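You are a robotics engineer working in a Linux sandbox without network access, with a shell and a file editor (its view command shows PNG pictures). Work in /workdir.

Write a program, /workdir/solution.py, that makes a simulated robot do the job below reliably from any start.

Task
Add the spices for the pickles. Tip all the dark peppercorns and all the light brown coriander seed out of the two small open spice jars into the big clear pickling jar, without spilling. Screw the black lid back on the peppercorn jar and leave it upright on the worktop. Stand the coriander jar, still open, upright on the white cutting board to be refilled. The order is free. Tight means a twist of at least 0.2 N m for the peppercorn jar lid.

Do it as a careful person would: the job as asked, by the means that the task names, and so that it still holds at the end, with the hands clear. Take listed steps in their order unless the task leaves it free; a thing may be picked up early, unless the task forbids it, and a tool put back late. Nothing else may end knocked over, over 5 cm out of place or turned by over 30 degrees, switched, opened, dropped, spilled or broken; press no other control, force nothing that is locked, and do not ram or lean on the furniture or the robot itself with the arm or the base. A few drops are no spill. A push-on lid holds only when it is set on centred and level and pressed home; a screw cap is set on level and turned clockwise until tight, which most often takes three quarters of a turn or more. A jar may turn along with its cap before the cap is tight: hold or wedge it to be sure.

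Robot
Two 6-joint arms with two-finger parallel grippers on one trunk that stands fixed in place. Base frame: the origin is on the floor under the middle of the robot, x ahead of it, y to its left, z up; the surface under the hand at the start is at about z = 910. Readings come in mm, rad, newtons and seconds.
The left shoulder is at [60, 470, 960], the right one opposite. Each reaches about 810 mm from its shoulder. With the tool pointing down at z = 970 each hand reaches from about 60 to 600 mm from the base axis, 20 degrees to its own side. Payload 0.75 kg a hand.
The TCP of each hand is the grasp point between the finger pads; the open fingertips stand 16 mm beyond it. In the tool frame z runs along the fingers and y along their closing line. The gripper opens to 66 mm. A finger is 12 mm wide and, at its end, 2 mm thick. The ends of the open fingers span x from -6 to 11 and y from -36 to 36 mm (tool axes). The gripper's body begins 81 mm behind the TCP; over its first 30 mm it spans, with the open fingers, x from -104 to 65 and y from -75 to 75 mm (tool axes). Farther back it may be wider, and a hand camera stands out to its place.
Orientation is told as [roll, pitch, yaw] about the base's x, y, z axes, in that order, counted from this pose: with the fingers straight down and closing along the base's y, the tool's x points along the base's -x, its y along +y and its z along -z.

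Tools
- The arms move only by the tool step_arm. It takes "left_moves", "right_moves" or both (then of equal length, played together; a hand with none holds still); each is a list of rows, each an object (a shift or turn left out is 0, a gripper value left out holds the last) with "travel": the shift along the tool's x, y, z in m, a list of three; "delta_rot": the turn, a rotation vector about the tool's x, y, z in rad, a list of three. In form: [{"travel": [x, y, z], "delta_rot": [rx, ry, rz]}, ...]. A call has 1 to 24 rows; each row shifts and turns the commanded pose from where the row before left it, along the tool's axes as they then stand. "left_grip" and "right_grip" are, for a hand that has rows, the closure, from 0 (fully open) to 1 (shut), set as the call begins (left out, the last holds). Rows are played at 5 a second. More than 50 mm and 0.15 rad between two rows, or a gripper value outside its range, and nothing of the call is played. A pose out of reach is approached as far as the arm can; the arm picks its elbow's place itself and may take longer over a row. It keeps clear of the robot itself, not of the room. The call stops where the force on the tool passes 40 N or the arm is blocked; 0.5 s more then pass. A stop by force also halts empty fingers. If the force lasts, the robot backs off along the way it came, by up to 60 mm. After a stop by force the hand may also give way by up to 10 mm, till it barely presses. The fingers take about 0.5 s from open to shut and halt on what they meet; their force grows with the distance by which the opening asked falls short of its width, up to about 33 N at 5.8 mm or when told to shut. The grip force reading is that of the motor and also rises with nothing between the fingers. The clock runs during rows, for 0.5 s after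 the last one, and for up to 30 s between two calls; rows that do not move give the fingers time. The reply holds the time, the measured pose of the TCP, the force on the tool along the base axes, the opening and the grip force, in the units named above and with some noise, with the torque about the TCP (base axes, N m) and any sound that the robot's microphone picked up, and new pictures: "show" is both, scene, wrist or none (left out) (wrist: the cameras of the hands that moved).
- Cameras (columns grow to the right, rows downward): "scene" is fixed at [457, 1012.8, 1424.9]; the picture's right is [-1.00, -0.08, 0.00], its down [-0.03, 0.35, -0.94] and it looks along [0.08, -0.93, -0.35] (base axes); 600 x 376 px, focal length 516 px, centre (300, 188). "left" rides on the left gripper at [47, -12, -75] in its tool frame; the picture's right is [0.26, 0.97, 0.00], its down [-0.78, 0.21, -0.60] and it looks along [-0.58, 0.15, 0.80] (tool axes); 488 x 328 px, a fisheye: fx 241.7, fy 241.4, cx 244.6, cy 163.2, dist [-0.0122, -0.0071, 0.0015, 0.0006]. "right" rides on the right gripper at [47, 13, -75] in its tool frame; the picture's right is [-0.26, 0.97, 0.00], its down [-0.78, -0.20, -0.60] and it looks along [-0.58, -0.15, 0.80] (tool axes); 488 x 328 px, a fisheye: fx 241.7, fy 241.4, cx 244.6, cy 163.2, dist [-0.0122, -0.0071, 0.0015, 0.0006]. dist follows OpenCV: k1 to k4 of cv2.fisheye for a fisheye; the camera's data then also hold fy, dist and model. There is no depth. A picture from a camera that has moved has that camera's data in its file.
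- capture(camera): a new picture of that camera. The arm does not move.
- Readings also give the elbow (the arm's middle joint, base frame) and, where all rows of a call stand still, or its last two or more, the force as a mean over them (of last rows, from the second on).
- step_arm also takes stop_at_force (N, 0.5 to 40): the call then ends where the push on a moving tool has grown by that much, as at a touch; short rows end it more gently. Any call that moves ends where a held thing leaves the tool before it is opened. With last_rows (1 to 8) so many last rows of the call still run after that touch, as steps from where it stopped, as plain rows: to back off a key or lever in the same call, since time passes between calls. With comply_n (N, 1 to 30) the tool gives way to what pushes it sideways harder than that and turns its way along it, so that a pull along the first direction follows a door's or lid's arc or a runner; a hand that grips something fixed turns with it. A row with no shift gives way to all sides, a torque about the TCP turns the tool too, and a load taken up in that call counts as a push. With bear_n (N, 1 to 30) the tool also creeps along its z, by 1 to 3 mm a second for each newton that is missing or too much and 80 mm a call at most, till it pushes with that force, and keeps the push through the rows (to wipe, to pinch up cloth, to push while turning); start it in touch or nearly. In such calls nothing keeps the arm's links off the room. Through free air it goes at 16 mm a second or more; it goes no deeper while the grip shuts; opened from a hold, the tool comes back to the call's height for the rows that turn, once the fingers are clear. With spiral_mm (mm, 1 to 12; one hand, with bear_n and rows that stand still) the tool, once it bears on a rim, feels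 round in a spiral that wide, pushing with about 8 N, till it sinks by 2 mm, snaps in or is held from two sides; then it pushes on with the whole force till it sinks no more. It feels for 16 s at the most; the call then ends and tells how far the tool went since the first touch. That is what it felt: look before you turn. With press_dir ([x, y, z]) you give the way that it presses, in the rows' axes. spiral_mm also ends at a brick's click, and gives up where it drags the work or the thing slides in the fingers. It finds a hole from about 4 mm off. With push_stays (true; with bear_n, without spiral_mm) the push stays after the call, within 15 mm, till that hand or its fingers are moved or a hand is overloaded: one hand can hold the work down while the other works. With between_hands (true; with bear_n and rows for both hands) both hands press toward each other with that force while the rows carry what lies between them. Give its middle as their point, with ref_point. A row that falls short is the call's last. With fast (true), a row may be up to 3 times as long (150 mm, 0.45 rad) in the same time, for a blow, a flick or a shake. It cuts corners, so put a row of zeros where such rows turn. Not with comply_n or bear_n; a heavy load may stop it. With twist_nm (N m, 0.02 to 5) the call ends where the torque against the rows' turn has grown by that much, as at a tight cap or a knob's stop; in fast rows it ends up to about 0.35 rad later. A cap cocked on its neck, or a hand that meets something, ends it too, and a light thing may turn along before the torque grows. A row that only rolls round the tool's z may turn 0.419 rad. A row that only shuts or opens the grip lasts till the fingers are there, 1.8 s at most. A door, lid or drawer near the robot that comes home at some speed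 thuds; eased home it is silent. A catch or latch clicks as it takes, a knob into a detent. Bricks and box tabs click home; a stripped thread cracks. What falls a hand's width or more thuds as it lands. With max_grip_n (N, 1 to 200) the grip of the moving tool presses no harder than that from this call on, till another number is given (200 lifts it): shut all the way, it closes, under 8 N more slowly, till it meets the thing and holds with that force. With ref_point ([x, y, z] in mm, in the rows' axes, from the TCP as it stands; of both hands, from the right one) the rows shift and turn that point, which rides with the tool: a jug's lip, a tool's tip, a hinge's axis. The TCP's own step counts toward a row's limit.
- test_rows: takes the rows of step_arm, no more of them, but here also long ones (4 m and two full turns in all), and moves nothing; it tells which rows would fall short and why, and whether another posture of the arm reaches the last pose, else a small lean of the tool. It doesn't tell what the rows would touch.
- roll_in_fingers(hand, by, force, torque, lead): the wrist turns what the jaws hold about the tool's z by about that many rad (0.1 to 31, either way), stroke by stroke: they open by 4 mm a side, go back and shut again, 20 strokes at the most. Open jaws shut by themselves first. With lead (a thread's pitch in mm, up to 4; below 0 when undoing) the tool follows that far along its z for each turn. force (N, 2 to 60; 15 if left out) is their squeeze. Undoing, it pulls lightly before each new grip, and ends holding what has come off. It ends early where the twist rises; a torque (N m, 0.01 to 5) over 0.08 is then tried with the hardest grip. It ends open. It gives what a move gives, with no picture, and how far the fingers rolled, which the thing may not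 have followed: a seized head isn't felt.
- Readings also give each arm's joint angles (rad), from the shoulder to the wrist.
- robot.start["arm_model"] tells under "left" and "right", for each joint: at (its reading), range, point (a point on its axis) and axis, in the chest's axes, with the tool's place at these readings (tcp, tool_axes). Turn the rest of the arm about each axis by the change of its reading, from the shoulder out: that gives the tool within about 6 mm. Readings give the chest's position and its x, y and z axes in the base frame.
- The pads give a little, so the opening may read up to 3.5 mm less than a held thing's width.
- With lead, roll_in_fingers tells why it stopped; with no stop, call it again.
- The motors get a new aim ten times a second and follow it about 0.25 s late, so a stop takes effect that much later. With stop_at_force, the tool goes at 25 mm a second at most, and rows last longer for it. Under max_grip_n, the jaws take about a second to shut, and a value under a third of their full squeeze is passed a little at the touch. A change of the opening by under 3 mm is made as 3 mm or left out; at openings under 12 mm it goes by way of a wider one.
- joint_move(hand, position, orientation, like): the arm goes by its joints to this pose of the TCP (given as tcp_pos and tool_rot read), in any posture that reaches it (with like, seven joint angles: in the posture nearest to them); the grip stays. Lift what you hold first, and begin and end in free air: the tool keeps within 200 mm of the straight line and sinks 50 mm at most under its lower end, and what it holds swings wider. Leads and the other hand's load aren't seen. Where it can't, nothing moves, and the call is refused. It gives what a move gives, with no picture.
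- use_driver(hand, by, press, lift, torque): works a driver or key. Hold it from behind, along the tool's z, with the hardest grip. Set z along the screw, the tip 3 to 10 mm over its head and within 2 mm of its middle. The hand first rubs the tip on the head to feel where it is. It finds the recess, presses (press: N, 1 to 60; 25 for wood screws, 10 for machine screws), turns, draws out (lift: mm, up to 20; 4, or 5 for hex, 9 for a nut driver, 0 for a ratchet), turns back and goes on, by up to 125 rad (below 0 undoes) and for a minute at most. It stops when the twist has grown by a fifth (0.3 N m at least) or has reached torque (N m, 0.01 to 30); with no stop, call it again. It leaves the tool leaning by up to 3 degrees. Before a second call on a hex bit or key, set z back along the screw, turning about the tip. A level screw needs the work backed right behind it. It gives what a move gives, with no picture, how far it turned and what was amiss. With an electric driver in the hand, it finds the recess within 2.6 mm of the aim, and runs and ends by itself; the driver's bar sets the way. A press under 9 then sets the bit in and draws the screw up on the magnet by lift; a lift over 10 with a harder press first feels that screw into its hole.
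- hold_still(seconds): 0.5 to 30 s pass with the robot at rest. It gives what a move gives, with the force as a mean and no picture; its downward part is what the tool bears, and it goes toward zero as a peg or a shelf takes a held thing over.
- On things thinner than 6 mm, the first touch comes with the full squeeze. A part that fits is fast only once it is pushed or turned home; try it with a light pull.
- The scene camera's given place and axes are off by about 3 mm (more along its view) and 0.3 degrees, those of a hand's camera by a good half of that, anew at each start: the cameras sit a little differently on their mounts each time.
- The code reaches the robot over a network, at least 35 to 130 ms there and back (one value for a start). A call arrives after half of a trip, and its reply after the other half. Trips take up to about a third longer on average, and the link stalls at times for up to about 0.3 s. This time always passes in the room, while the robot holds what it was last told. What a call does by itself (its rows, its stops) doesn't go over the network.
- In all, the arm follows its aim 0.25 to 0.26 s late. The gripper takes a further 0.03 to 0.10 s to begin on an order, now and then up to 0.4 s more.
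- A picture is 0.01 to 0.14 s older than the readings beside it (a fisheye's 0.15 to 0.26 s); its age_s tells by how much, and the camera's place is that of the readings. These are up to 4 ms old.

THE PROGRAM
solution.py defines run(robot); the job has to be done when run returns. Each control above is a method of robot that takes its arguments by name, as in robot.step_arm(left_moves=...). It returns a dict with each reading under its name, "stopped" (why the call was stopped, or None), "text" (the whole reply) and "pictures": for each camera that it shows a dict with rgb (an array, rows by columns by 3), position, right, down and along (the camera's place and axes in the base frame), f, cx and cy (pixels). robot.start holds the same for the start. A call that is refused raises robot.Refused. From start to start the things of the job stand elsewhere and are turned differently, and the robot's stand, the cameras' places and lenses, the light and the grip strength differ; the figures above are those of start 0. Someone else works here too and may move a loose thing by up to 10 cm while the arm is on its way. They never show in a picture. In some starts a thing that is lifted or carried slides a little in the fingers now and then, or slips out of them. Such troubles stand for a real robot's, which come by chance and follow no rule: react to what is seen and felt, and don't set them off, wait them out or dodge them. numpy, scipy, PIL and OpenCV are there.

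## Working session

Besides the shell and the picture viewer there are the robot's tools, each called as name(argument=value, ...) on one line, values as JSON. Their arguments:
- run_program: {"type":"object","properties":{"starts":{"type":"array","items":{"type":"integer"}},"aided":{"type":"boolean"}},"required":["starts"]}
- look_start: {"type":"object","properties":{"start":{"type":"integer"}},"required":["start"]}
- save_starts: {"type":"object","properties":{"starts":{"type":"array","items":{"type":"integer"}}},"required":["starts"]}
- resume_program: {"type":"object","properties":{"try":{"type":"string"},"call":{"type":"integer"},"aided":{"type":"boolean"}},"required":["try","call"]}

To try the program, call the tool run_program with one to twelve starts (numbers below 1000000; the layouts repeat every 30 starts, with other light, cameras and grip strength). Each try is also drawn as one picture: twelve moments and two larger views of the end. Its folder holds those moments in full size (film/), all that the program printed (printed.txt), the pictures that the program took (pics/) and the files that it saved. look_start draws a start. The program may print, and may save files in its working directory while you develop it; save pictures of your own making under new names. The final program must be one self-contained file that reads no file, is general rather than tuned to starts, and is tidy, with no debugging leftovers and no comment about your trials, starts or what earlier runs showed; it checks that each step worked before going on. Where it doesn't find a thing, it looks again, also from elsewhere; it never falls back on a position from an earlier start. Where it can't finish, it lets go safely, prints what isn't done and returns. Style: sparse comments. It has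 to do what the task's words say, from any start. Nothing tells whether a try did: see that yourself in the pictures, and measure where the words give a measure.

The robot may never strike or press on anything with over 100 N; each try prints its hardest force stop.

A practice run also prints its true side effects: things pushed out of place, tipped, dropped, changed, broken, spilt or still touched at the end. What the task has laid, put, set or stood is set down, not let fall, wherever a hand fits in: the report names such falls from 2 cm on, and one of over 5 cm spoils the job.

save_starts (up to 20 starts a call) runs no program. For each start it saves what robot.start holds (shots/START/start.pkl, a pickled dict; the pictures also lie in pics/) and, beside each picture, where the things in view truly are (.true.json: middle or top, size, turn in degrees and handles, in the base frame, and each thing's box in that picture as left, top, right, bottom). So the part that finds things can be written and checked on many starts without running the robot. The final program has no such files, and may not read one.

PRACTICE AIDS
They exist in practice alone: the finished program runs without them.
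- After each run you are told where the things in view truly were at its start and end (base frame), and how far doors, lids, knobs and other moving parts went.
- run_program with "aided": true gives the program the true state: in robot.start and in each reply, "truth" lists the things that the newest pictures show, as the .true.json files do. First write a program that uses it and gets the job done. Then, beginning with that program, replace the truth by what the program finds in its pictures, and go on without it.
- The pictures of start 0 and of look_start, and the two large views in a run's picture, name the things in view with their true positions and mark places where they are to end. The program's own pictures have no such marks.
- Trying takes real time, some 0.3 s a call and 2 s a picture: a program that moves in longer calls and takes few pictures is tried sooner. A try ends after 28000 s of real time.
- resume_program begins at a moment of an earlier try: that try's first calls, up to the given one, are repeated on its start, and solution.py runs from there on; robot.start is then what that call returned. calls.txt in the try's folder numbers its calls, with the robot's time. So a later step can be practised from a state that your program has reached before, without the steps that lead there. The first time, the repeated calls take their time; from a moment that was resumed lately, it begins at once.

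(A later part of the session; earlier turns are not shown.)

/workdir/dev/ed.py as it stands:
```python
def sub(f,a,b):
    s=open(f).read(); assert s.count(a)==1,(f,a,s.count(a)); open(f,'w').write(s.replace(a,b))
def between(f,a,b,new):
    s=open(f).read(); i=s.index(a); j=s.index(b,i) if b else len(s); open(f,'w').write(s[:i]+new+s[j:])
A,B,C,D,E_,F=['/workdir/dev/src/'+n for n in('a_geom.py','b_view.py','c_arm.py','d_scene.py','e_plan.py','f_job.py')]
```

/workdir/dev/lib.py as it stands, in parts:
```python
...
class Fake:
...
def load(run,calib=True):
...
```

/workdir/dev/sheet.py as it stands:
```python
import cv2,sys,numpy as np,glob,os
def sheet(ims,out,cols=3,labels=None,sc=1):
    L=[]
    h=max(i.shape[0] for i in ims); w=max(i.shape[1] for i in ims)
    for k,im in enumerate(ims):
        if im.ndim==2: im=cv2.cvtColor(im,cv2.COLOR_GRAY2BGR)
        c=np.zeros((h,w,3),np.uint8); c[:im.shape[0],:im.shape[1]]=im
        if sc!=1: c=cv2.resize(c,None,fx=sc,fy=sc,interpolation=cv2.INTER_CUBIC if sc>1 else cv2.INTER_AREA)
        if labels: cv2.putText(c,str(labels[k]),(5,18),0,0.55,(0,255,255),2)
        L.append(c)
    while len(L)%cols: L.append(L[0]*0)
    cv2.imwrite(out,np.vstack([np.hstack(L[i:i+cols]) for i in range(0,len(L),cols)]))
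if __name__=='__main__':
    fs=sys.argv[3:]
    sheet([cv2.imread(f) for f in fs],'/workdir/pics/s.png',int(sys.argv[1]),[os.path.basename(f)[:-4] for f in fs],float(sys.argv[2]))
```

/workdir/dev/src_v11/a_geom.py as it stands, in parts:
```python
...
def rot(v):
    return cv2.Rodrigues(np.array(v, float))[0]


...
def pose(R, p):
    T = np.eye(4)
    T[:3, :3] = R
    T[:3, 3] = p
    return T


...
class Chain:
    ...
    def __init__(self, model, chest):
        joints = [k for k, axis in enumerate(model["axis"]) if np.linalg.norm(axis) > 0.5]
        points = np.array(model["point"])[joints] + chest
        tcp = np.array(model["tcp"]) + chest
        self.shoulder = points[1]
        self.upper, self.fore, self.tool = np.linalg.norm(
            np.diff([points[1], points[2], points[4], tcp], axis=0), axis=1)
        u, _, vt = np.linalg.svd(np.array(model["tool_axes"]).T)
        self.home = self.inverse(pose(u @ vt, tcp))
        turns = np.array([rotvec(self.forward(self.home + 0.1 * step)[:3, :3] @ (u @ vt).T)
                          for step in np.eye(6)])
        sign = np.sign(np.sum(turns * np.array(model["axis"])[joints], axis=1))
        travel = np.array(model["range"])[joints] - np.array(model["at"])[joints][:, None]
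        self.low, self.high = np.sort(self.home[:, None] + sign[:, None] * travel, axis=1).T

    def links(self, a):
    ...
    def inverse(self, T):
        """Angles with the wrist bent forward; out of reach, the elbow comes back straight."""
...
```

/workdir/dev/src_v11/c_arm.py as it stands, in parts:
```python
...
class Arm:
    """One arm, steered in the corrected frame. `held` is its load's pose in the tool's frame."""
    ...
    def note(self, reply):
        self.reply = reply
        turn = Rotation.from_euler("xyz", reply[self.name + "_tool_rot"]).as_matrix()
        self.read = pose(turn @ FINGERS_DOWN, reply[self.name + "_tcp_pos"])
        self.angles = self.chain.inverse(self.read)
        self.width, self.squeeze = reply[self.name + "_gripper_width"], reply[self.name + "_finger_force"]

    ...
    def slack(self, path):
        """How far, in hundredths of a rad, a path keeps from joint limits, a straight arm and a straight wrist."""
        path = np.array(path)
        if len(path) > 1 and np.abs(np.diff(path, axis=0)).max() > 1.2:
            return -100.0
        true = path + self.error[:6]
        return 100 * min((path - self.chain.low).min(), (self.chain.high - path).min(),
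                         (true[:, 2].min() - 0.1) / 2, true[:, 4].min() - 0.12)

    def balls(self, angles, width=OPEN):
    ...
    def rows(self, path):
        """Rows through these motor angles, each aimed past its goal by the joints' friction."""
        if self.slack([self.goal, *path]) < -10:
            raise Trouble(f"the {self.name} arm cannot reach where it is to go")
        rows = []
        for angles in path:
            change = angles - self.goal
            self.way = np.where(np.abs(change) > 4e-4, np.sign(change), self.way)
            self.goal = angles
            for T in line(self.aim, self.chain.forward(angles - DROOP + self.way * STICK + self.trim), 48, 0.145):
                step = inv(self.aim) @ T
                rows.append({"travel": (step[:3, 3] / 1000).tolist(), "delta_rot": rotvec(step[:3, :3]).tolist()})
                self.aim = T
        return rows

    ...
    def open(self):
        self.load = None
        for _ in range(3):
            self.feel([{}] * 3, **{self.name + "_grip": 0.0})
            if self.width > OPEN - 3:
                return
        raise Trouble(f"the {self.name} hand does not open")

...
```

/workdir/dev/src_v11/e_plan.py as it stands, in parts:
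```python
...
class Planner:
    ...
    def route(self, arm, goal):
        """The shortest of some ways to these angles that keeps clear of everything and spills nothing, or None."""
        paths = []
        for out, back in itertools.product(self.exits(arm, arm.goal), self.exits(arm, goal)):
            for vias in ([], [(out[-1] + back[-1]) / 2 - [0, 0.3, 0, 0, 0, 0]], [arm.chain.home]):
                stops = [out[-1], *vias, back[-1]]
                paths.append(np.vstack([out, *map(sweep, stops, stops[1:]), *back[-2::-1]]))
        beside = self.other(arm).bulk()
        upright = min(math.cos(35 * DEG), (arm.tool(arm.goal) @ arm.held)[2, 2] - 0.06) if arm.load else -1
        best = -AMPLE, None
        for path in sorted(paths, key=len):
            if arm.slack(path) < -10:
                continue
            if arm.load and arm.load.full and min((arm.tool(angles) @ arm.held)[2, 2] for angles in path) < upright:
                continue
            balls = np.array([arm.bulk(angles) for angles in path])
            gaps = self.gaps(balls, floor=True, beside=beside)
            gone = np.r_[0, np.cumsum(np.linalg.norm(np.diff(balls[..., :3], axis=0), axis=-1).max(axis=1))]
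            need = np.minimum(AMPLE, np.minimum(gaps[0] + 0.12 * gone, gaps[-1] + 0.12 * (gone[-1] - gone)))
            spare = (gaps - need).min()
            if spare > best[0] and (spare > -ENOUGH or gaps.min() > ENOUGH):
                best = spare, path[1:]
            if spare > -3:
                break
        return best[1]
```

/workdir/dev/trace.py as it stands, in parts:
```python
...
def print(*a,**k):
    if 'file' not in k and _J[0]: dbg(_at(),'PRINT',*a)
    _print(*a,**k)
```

```bash
cd /workdir/dev; export OMP_NUM_THREADS=1; python - <<'E'
from ed import *
sub(A,'''        sign = np.sign(np.sum(turns * np.array(model["axis"])[joints], axis=1))
        travel = np.array(model["range"])[joints] - np.array(model["at"])[joints][:, None]
        self.low, self.high = np.sort(self.home[:, None] + sign[:, None] * travel, axis=1).T
''','''        self.sign = np.sign(np.sum(turns * np.array(model["axis"])[joints], axis=1))
        self.joints, self.rest = joints, np.array(model["at"])
        self.low, self.high = np.sort(self.from_readings(np.transpose(model["range"])), axis=0)

    def from_readings(self, readings):
        return self.home + self.sign * (readings - self.rest)[..., self.joints]
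''')
sub(C,'''        self.angles = self.chain.inverse(self.read)
''','''        fine, coarse = self.chain.inverse(self.read), self.chain.from_readings(reply[self.name + "_joint angles"])
        self.angles = fine if np.abs(fine - coarse).max() < 0.1 else coarse  # near a singular posture they differ
''')
sub(C,'''        """How far, in hundredths of a rad, a path keeps from joint limits, a straight arm and a straight wrist."""''',
'''        """How far, in hundredths of a rad, a path keeps from joint limits and singular postures."""''')
sub(C,'''        return 100 * min((path - self.chain.low).min(), (self.chain.high - path).min(),
                         (true[:, 2].min() - 0.1) / 2, true[:, 4].min() - 0.12)
''','''        out = self.chain.upper * np.sin(true[:, 1]) + self.chain.fore * np.sin(true[:, 1] + true[:, 2])
        return 100 * min((path - self.chain.low).min(), (self.chain.high - path).min(),
                         (true[:, 2].min() - 0.1) / 2, true[:, 4].min() - 0.12, (out.min() - 55) / 150)

    def can_follow(self, path):
        return self.slack([self.goal, *path]) >= min(-10, self.slack([self.goal]) - 2)
''')
sub(C,'''        if self.slack([self.goal, *path]) < -10:''','''        if not self.can_follow(path):''')
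sub(E_,'''            if arm.slack(path) < -10:''','''            if not arm.can_follow(path):''')
E
cat > t110.py <<'E'
exec(open('lib.py').read())
for d in sorted(glob.glob('/workdir/runs/03[1-8]*/log.pkl')):
    L=pickle.load(open(d,'rb')); o=[]
    for h in('left','right'):
        a=Arm(Fake(L[0][2]),h); ch=a.chain; outs=[];dif=[];bend=[]; cmd=[]
        for i,(n,k,r) in enumerate(L):
            T=a.read
            for row in k.get(h+'_moves',[]):
                if row:
                    T=T@pose(rot(row['delta_rot']),np.array(row['travel'])*1000); q=ch.inverse(T); cmd.append((ch.upper*np.sin(q[1])+ch.fore*np.sin(q[1]+q[2]),q[4],i))
            a.note(r); f=ch.inverse(a.read); c=ch.from_readings(r[h+'_joint angles']); dif.append(np.abs(f-c).max()); outs.append(ch.upper*np.sin(f[1])+ch.fore*np.sin(f[1]+f[2])); bend.append(c[4])
        cmd=np.array(cmd)
        o.append('%s out %3.0f/%3.0f bend %.2f/%.2f@%3d dif %.3f'%(h[0],min(outs),cmd[:,0].min(),min(bend),cmd[:,1].min(),cmd[np.argmin(cmd[:,1]),2],max(dif)))
    print(d.split('/')[-2][:3],d.split('/')[-2][9:].ljust(3),*o,flush=True); del L
print(ch.low,ch.high)
E
timeout 500 python t110.py
```

```text
031 147 l out 126/118 bend 0.43/0.31@107 dif 0.005 r out 126/119 bend 0.30/0.22@ 55 dif 0.006
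031 153 l out 128/121 bend 0.46/0.37@102 dif 0.007 r out 128/120 bend 0.44/0.31@ 54 dif 0.010
031 163 l out 122/117 bend 0.37/0.32@100 dif 0.010 r out  91/ 83 bend 0.46/0.39@ 54 dif 0.008
031 165 l out 125/119 bend 0.45/0.36@102 dif 0.006 r out 125/119 bend 0.44/0.33@ 54 dif 0.007
031 176 l out 127/117 bend 0.41/0.35@131 dif 0.008 r out 126/121 bend 0.44/0.42@ 71 dif 0.006
031 192 l out 116/114 bend 0.47/0.41@103 dif 0.007 r out 126/118 bend 0.45/0.34@ 54 dif 0.007
031 194 l out 126/121 bend 0.45/0.35@128 dif 0.007 r out 128/120 bend 0.48/0.47@209 dif 0.006
031 196 l out 126/119 bend 0.43/0.34@104 dif 0.006 r out 129/121 bend 0.42/0.30@ 56 dif 0.009
031 199 l out 121/120 bend 0.42/0.37@198 dif 0.004 r out 100/ 92 bend 0.44/0.29@374 dif 0.007
031 202 l out 111/110 bend 0.48/0.48@120 dif 0.005 r out 126/119 bend 0.41/0.30@ 54 dif 0.012
031 207 l out 126/120 bend 0.43/0.31@105 dif 0.006 r out 126/121 bend 0.29/0.21@ 54 dif 0.007
031 209 l out 131/120 bend 0.48/0.41@120 dif 0.009 r out 126/117 bend 0.45/0.34@ 74 dif 0.010
032 210 l out  61/ 60 bend 0.44/0.32@161 dif 0.009 r out 128/119 bend 0.38/0.33@112 dif 0.008
032 211 l out 125/ 21 bend 0.42/0.34@ 99 dif 0.009 r out 127/121 bend 0.44/0.34@ 55 dif 0.006
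032 212 l out 130/121 bend 0.44/0.38@238 dif 0.006 r out 127/121 bend 0.33/0.28@126 dif 0.008
032 214 l out 126/120 bend 0.48/0.42@159 dif 0.007 r out 129/122 bend 0.43/0.30@ 54 dif 0.006
032 216 l out 127/121 bend 1.26/1.27@202 dif 0.008 r out 127/119 bend 0.34/0.32@328 dif 0.008
032 218 l out 125/120 bend 0.44/0.43@175 dif 0.006 r out 127/119 bend 0.40/0.29@ 52 dif 0.009
032 220 l out 127/119 bend 0.42/0.38@101 dif 0.008 r out 126/120 bend 0.39/0.32@ 74 dif 0.006
032 224 l out 126/121 bend 0.38/0.38@ 49 dif 0.006 r out 128/121 bend 0.59/0.57@363 dif 0.008
032 227 l out 126/119 bend 0.40/0.33@186 dif 0.006 r out 127/120 bend 0.46/0.36@160 dif 0.006
032 229 l out 120/119 bend 0.42/0.39@ 95 dif 0.008 r out  94/ 87 bend 0.36/0.26@ 53 dif 0.009
032 237 l out 125/118 bend 0.40/0.31@160 dif 0.008 r out 114/109 bend 0.31/0.21@ 56 dif 0.007
032 238 l out 127/121 bend 0.40/0.31@272 dif 0.008 r out 126/121 bend 0.49/0.48@286 dif 0.009
033 240 l out 128/119 bend 0.44/0.31@104 dif 0.006 r out 129/119 bend 0.39/0.36@ 56 dif 0.007
033 242 l out 128/118 bend 0.43/0.38@103 dif 0.006 r out 128/120 bend 0.32/0.31@ 76 dif 0.009
033 245 l out 127/120 bend 0.43/0.33@123 dif 0.007 r out 127/119 bend 0.32/0.31@ 66 dif 0.008
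033 246 l out 128/121 bend 1.20/1.20@141 dif 0.005 r out 127/119 bend 0.43/0.40@ 54 dif 0.008
033 248 l out 126/121 bend 0.43/0.42@108 dif 0.007 r out 127/119 bend 0.40/0.28@ 56 dif 0.009
033 250 l out 128/121 bend 0.42/0.30@176 dif 0.007 r out 126/121 bend 0.45/0.32@ 51 dif 0.009
033 254 l out 124/122 bend 0.39/0.38@ 46 dif 0.008 r out 126/120 bend 0.45/0.35@184 dif 0.008
033 256 l out 125/121 bend 0.44/0.35@ 99 dif 0.009 r out 126/118 bend 0.36/0.29@ 53 dif 0.009
033 258 l out 128/120 bend 0.48/0.38@124 dif 0.009 r out 127/121 bend 0.37/0.33@158 dif 0.010
033 259 l out 129/118 bend 0.42/0.37@103 dif 0.006 r out 128/120 bend 0.37/0.25@ 56 dif 0.009
033 263 l out 127/121 bend 0.48/0.48@ 85 dif 0.007 r out 130/121 bend 0.18/0.18@ 54 dif 0.011
033 268 l out 125/121 bend 0.40/0.34@126 dif 0.007 r out 127/120 bend 0.43/0.32@100 dif 0.007
036 270 l out 128/119 bend 0.40/0.30@123 dif 0.007 r out 127/118 bend 0.38/0.37@ 77 dif 0.007
036 271 l out 125/122 bend 0.43/0.34@102 dif 0.006 r out 128/118 bend 0.46/0.34@ 54 dif 0.005
036 273 l out  99/ 91 bend 0.47/0.37@100 dif 0.024 r out  95/ 89 bend 0.44/0.31@ 53 dif 0.010
036 274 l out 126/119 bend 0.47/0.42@100 dif 0.006 r out 125/121 bend 0.44/0.32@ 53 dif 0.006
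036 275 l out 129/119 bend 0.36/0.36@156 dif 0.008 r out 127/118 bend 0.33/0.32@ 66 dif 0.007
036 277 l out  95/ 93 bend 0.40/0.32@102 dif 0.012 r out  93/ 87 bend 0.48/0.42@ 54 dif 0.033
036 278 l out 107/104 bend 0.40/0.40@247 dif 0.011 r out  97/ 88 bend 0.41/0.30@ 56 dif 0.008
036 282 l out 125/120 bend 0.46/0.39@217 dif 0.006 r out  90/ 87 bend 0.46/0.34@ 54 dif 0.007
036 286 l out 101/ 96 bend 0.43/0.33@100 dif 0.045 r out  95/ 90 bend 0.36/0.28@ 54 dif 0.043
036 293 l out 119/111 bend 0.50/0.50@267 dif 0.006 r out  92/ 86 bend 0.19/0.18@ 52 dif 0.010
036 295 l out 127/119 bend 0.41/0.33@161 dif 0.006 r out 128/120 bend 0.46/0.33@ 53 dif 0.006
036 298 l out 125/121 bend 0.40/0.33@180 dif 0.008 r out 125/120 bend 0.44/0.33@104 dif 0.009
037 273 l out 127/119 bend 0.47/0.34@212 dif 0.008 r out  97/ 89 bend 0.44/0.32@ 56 dif 0.007
037 277 l out 105/ 90 bend 0.35/0.31@106 dif 0.009 r out 129/121 bend 0.48/0.41@ 54 dif 0.007
037 333 l out 120/111 bend 0.35/0.32@207 dif 0.010 r out  99/ 85 bend 0.44/0.32@ 55 dif 0.005
037 337 l out 128/121 bend 0.40/0.32@101 dif 0.006 r out  92/ 84 bend 0.48/0.41@ 55 dif 0.006
037 339 l out 114/106 bend 0.39/0.33@100 dif 0.012 r out  96/ 90 bend 0.45/0.33@ 54 dif 0.006
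037 344 l out 126/120 bend 0.38/0.32@ 83 dif 0.009 r out 126/120 bend 0.67/0.66@110 dif 0.005
038 199 l out  96/ 96 bend 0.44/0.33@134 dif 0.013 r out  97/ 91 bend 0.36/0.37@ 74 dif 0.059
038 293 l out 128/120 bend 0.50/0.49@ 97 dif 0.005 r out 127/118 bend 0.18/0.18@ 52 dif 0.008
038 330 l out  73/ 63 bend 0.43/0.31@103 dif 0.008 r out 128/119 bend 0.38/0.38@ 72 dif 0.007
038 332 l out 128/121 bend 0.44/0.36@104 dif 0.009 r out 128/121 bend 0.33/0.32@ 66 dif 0.008
038 334 l out 125/123 bend 0.48/0.42@103 dif 0.006 r out 128/118 bend 0.44/0.31@ 54 dif 0.007
038 335 l out 126/122 bend 0.42/0.34@199 dif 0.006 r out 128/120 bend 0.33/0.33@145 dif 0.007
038 338 l out  76/  0 bend 0.43/0.42@208 dif 0.005 r out 128/121 bend 0.37/0.30@ 55 dif 0.008
038 342 l out 126/120 bend 0.47/0.40@100 dif 0.007 r out 127/119 bend 0.37/0.34@ 52 dif 0.008
038 345 l out 128/121 bend 0.45/0.38@177 dif 0.008 r out 127/119 bend 0.44/0.33@ 51 dif 0.011
038 348 l out 127/120 bend 0.48/0.39@203 dif 0.006 r out 125/120 bend 0.41/0.35@ 52 dif 0.008
[-3.05 -1.62 -0.16 -3.05 -1.83 -3.05] [3.05 1.42 2.91 3.05 2.2  3.06]
```

```bash
cd /workdir; ls dev dev/src; wc -l dev/src/*; cat dev/t109.py; diff <(cat dev/src/[a-y]_*.py) dev/final_v2.py
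```

```text
dev:
build.sh
cal.pkl
capsum.py
d.sh
devwrap.py
e1.py
e2.py
e3.py
e4.py
e5.py
e6.py
e7.py
e_job_old.py
ed.py
exp1.py
exp10.py
exp2.py
exp3.py
exp4.py
exp5.py
exp6.py
exp7.py
exp8.py
exp9.py
f.txt
final_v1.py
final_v2.py
holderviews.pkl
kin.py
l0.txt
l1.txt
la.txt
lay.py
lb.txt
lib.py
ly
mklie.py
mkpour.py
mkregrip.py
mkseat.py
mkseat2.py
mksv.py
mode_cap.py
mode_fall.py
mode_lie.py
mode_prop.py
mode_reach.py
mode_swap.py
n0.txt
n1.txt
o0.txt
o1.txt
p0.txt
p1.txt
r0.txt
r1.txt
r143.pkl
replay.py
room.pkl
sheet.py
show.py
slips.py
src
src_v1
src_v10
src_v11
src_v2
src_v3
src_v4
src_v5
src_v6
src_v7
src_v8
src_v9
stuck.pkl
sv.py
t1.py
t10.py
t100.py
t101.py
t102.py
t103.py
t104.py
t105.py
t106.py
t107.py
t108.py
t109.py
t11.py
t110.py
t12.py
t13.py
t14.py
t15.py
t16.py
t17.py
t18.py
t19.py
t2.py
t20.py
t21.py
t22.py
t23.py
t24.py
t25.py
t26.py
t27.py
t28.py
t29.py
t3.py
t30.py
t31.py
t32.py
t33.py
t34.py
t35.py
t36.py
t37.py
t38.py
t39.py
t4.py
t40.py
t41.py
t42.py
t43.py
t44.py
t45.py
t46.py
t47.py
t48.py
t49.py
t5.py
t50.py
t51.py
t52.py
t53.py
t54.py
t55.py
t56.py
t57.py
t58.py
t59.py
t6.py
t60.py
t61.py
t62.py
t63.py
t64.py
t65.py
t66.py
t67.py
t68.py
t69.py
t7.py
t70.py
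t71.py
t72.py
t73.py
t74.py
t75.py
t76.py
t77.py
t78.py
t79.py
t8.py
t80.py
t81.py
t82.py
t83.py
t84.py
t85.py
t86.py
t9.py
t90.py
t91.py
t92.py
t93.py
t94.py
t95.py
t96.py
t97.py
t98.py
t99.py
trace.py
v.pkl
vis0.py
yaw.py

dev/src:
a_geom.py
b_view.py
c_arm.py
d_scene.py
e_plan.py
f_job.py
  144 dev/src/a_geom.py
  224 dev/src/b_view.py
  182 dev/src/c_arm.py
  224 dev/src/d_scene.py
  218 dev/src/e_plan.py
  663 dev/src/f_job.py
 1655 total
exec(open('lib.py').read())
J,V=load_plain('039_start369'); arm=J.arms[0]; ch=arm.chain
print(ch.upper,ch.fore,ch.tool,'home',ch.home,'low',ch.low,'high',ch.high,'err',arm.error[:6])
def out(p): p=np.atleast_2d(p); return ch.upper*np.sin(p[:,1])+ch.fore*np.sin(p[:,1]+p[:,2])
s=pickle.load(open('../runs/040_start369/st.pkl','rb')); arm.note(s); print('stuck',arm.angles,out(arm.angles),arm.slack([arm.angles]))
stuck=arm.angles
last=[v for v in V if v.arm is arm][-1]; arm.angles=arm.goal=last.angles; arm.width=44.5; print('start',arm.goal,out(arm.goal),arm.tool()[:3,3])
arm.load,arm.held=J.pepper,POURING_GRIPS[0]; J.pepper.full=False; J.coriander.foot=at((585,-422),10); J.arms[1].goal=J.arms[1].chain.home
class Stop(Exception): pass
def play(rows,**k): raise Stop
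_rows=arm.rows
def rows(path):
    path=np.array(path); print(np.c_[path,out(path),[arm.tool(a)[:3,3] for a in path]]); raise Stop
arm.rows=rows
try: J.cap()
except Stop: pass
pickle.dump((stuck,),open('stuck.pkl','wb'))
115,120c115,117
<         self.sign = np.sign(np.sum(turns * np.array(model["axis"])[joints], axis=1))
<         self.joints, self.rest = joints, np.array(model["at"])
<         self.low, self.high = np.sort(self.from_readings(np.transpose(model["range"])), axis=0)
< 
<     def from_readings(self, readings):
<         return self.home + self.sign * (readings - self.rest)[..., self.joints]
---
>         sign = np.sign(np.sum(turns * np.array(model["axis"])[joints], axis=1))
>         travel = np.array(model["range"])[joints] - np.array(model["at"])[joints][:, None]
>         self.low, self.high = np.sort(self.home[:, None] + sign[:, None] * travel, axis=1).T
420,421c417
<         fine, coarse = self.chain.inverse(self.read), self.chain.from_readings(reply[self.name + "_joint angles"])
<         self.angles = fine if np.abs(fine - coarse).max() < 0.1 else coarse  # near a singular posture they differ
---
>         self.angles = self.chain.inverse(self.read)
449c445
<         """How far, in hundredths of a rad, a path keeps from joint limits and singular postures."""
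---
>         """How far, in hundredths of a rad, a path keeps from joint limits, a straight arm and a straight wrist."""
454d449
<         out = self.chain.upper * np.sin(true[:, 1]) + self.chain.fore * np.sin(true[:, 1] + true[:, 2])
456,459c451
<                          (true[:, 2].min() - 0.1) / 2, true[:, 4].min() - 0.12, (out.min() - 55) / 150)
< 
<     def can_follow(self, path):
<         return self.slack([self.goal, *path]) >= min(-10, self.slack([self.goal]) - 2)
---
>                          (true[:, 2].min() - 0.1) / 2, true[:, 4].min() - 0.12)
482c474
<         if not self.can_follow(path):
---
>         if self.slack([self.goal, *path]) < -10:
979c971
<             if not arm.can_follow(path):
---
>             if arm.slack(path) < -10:
```

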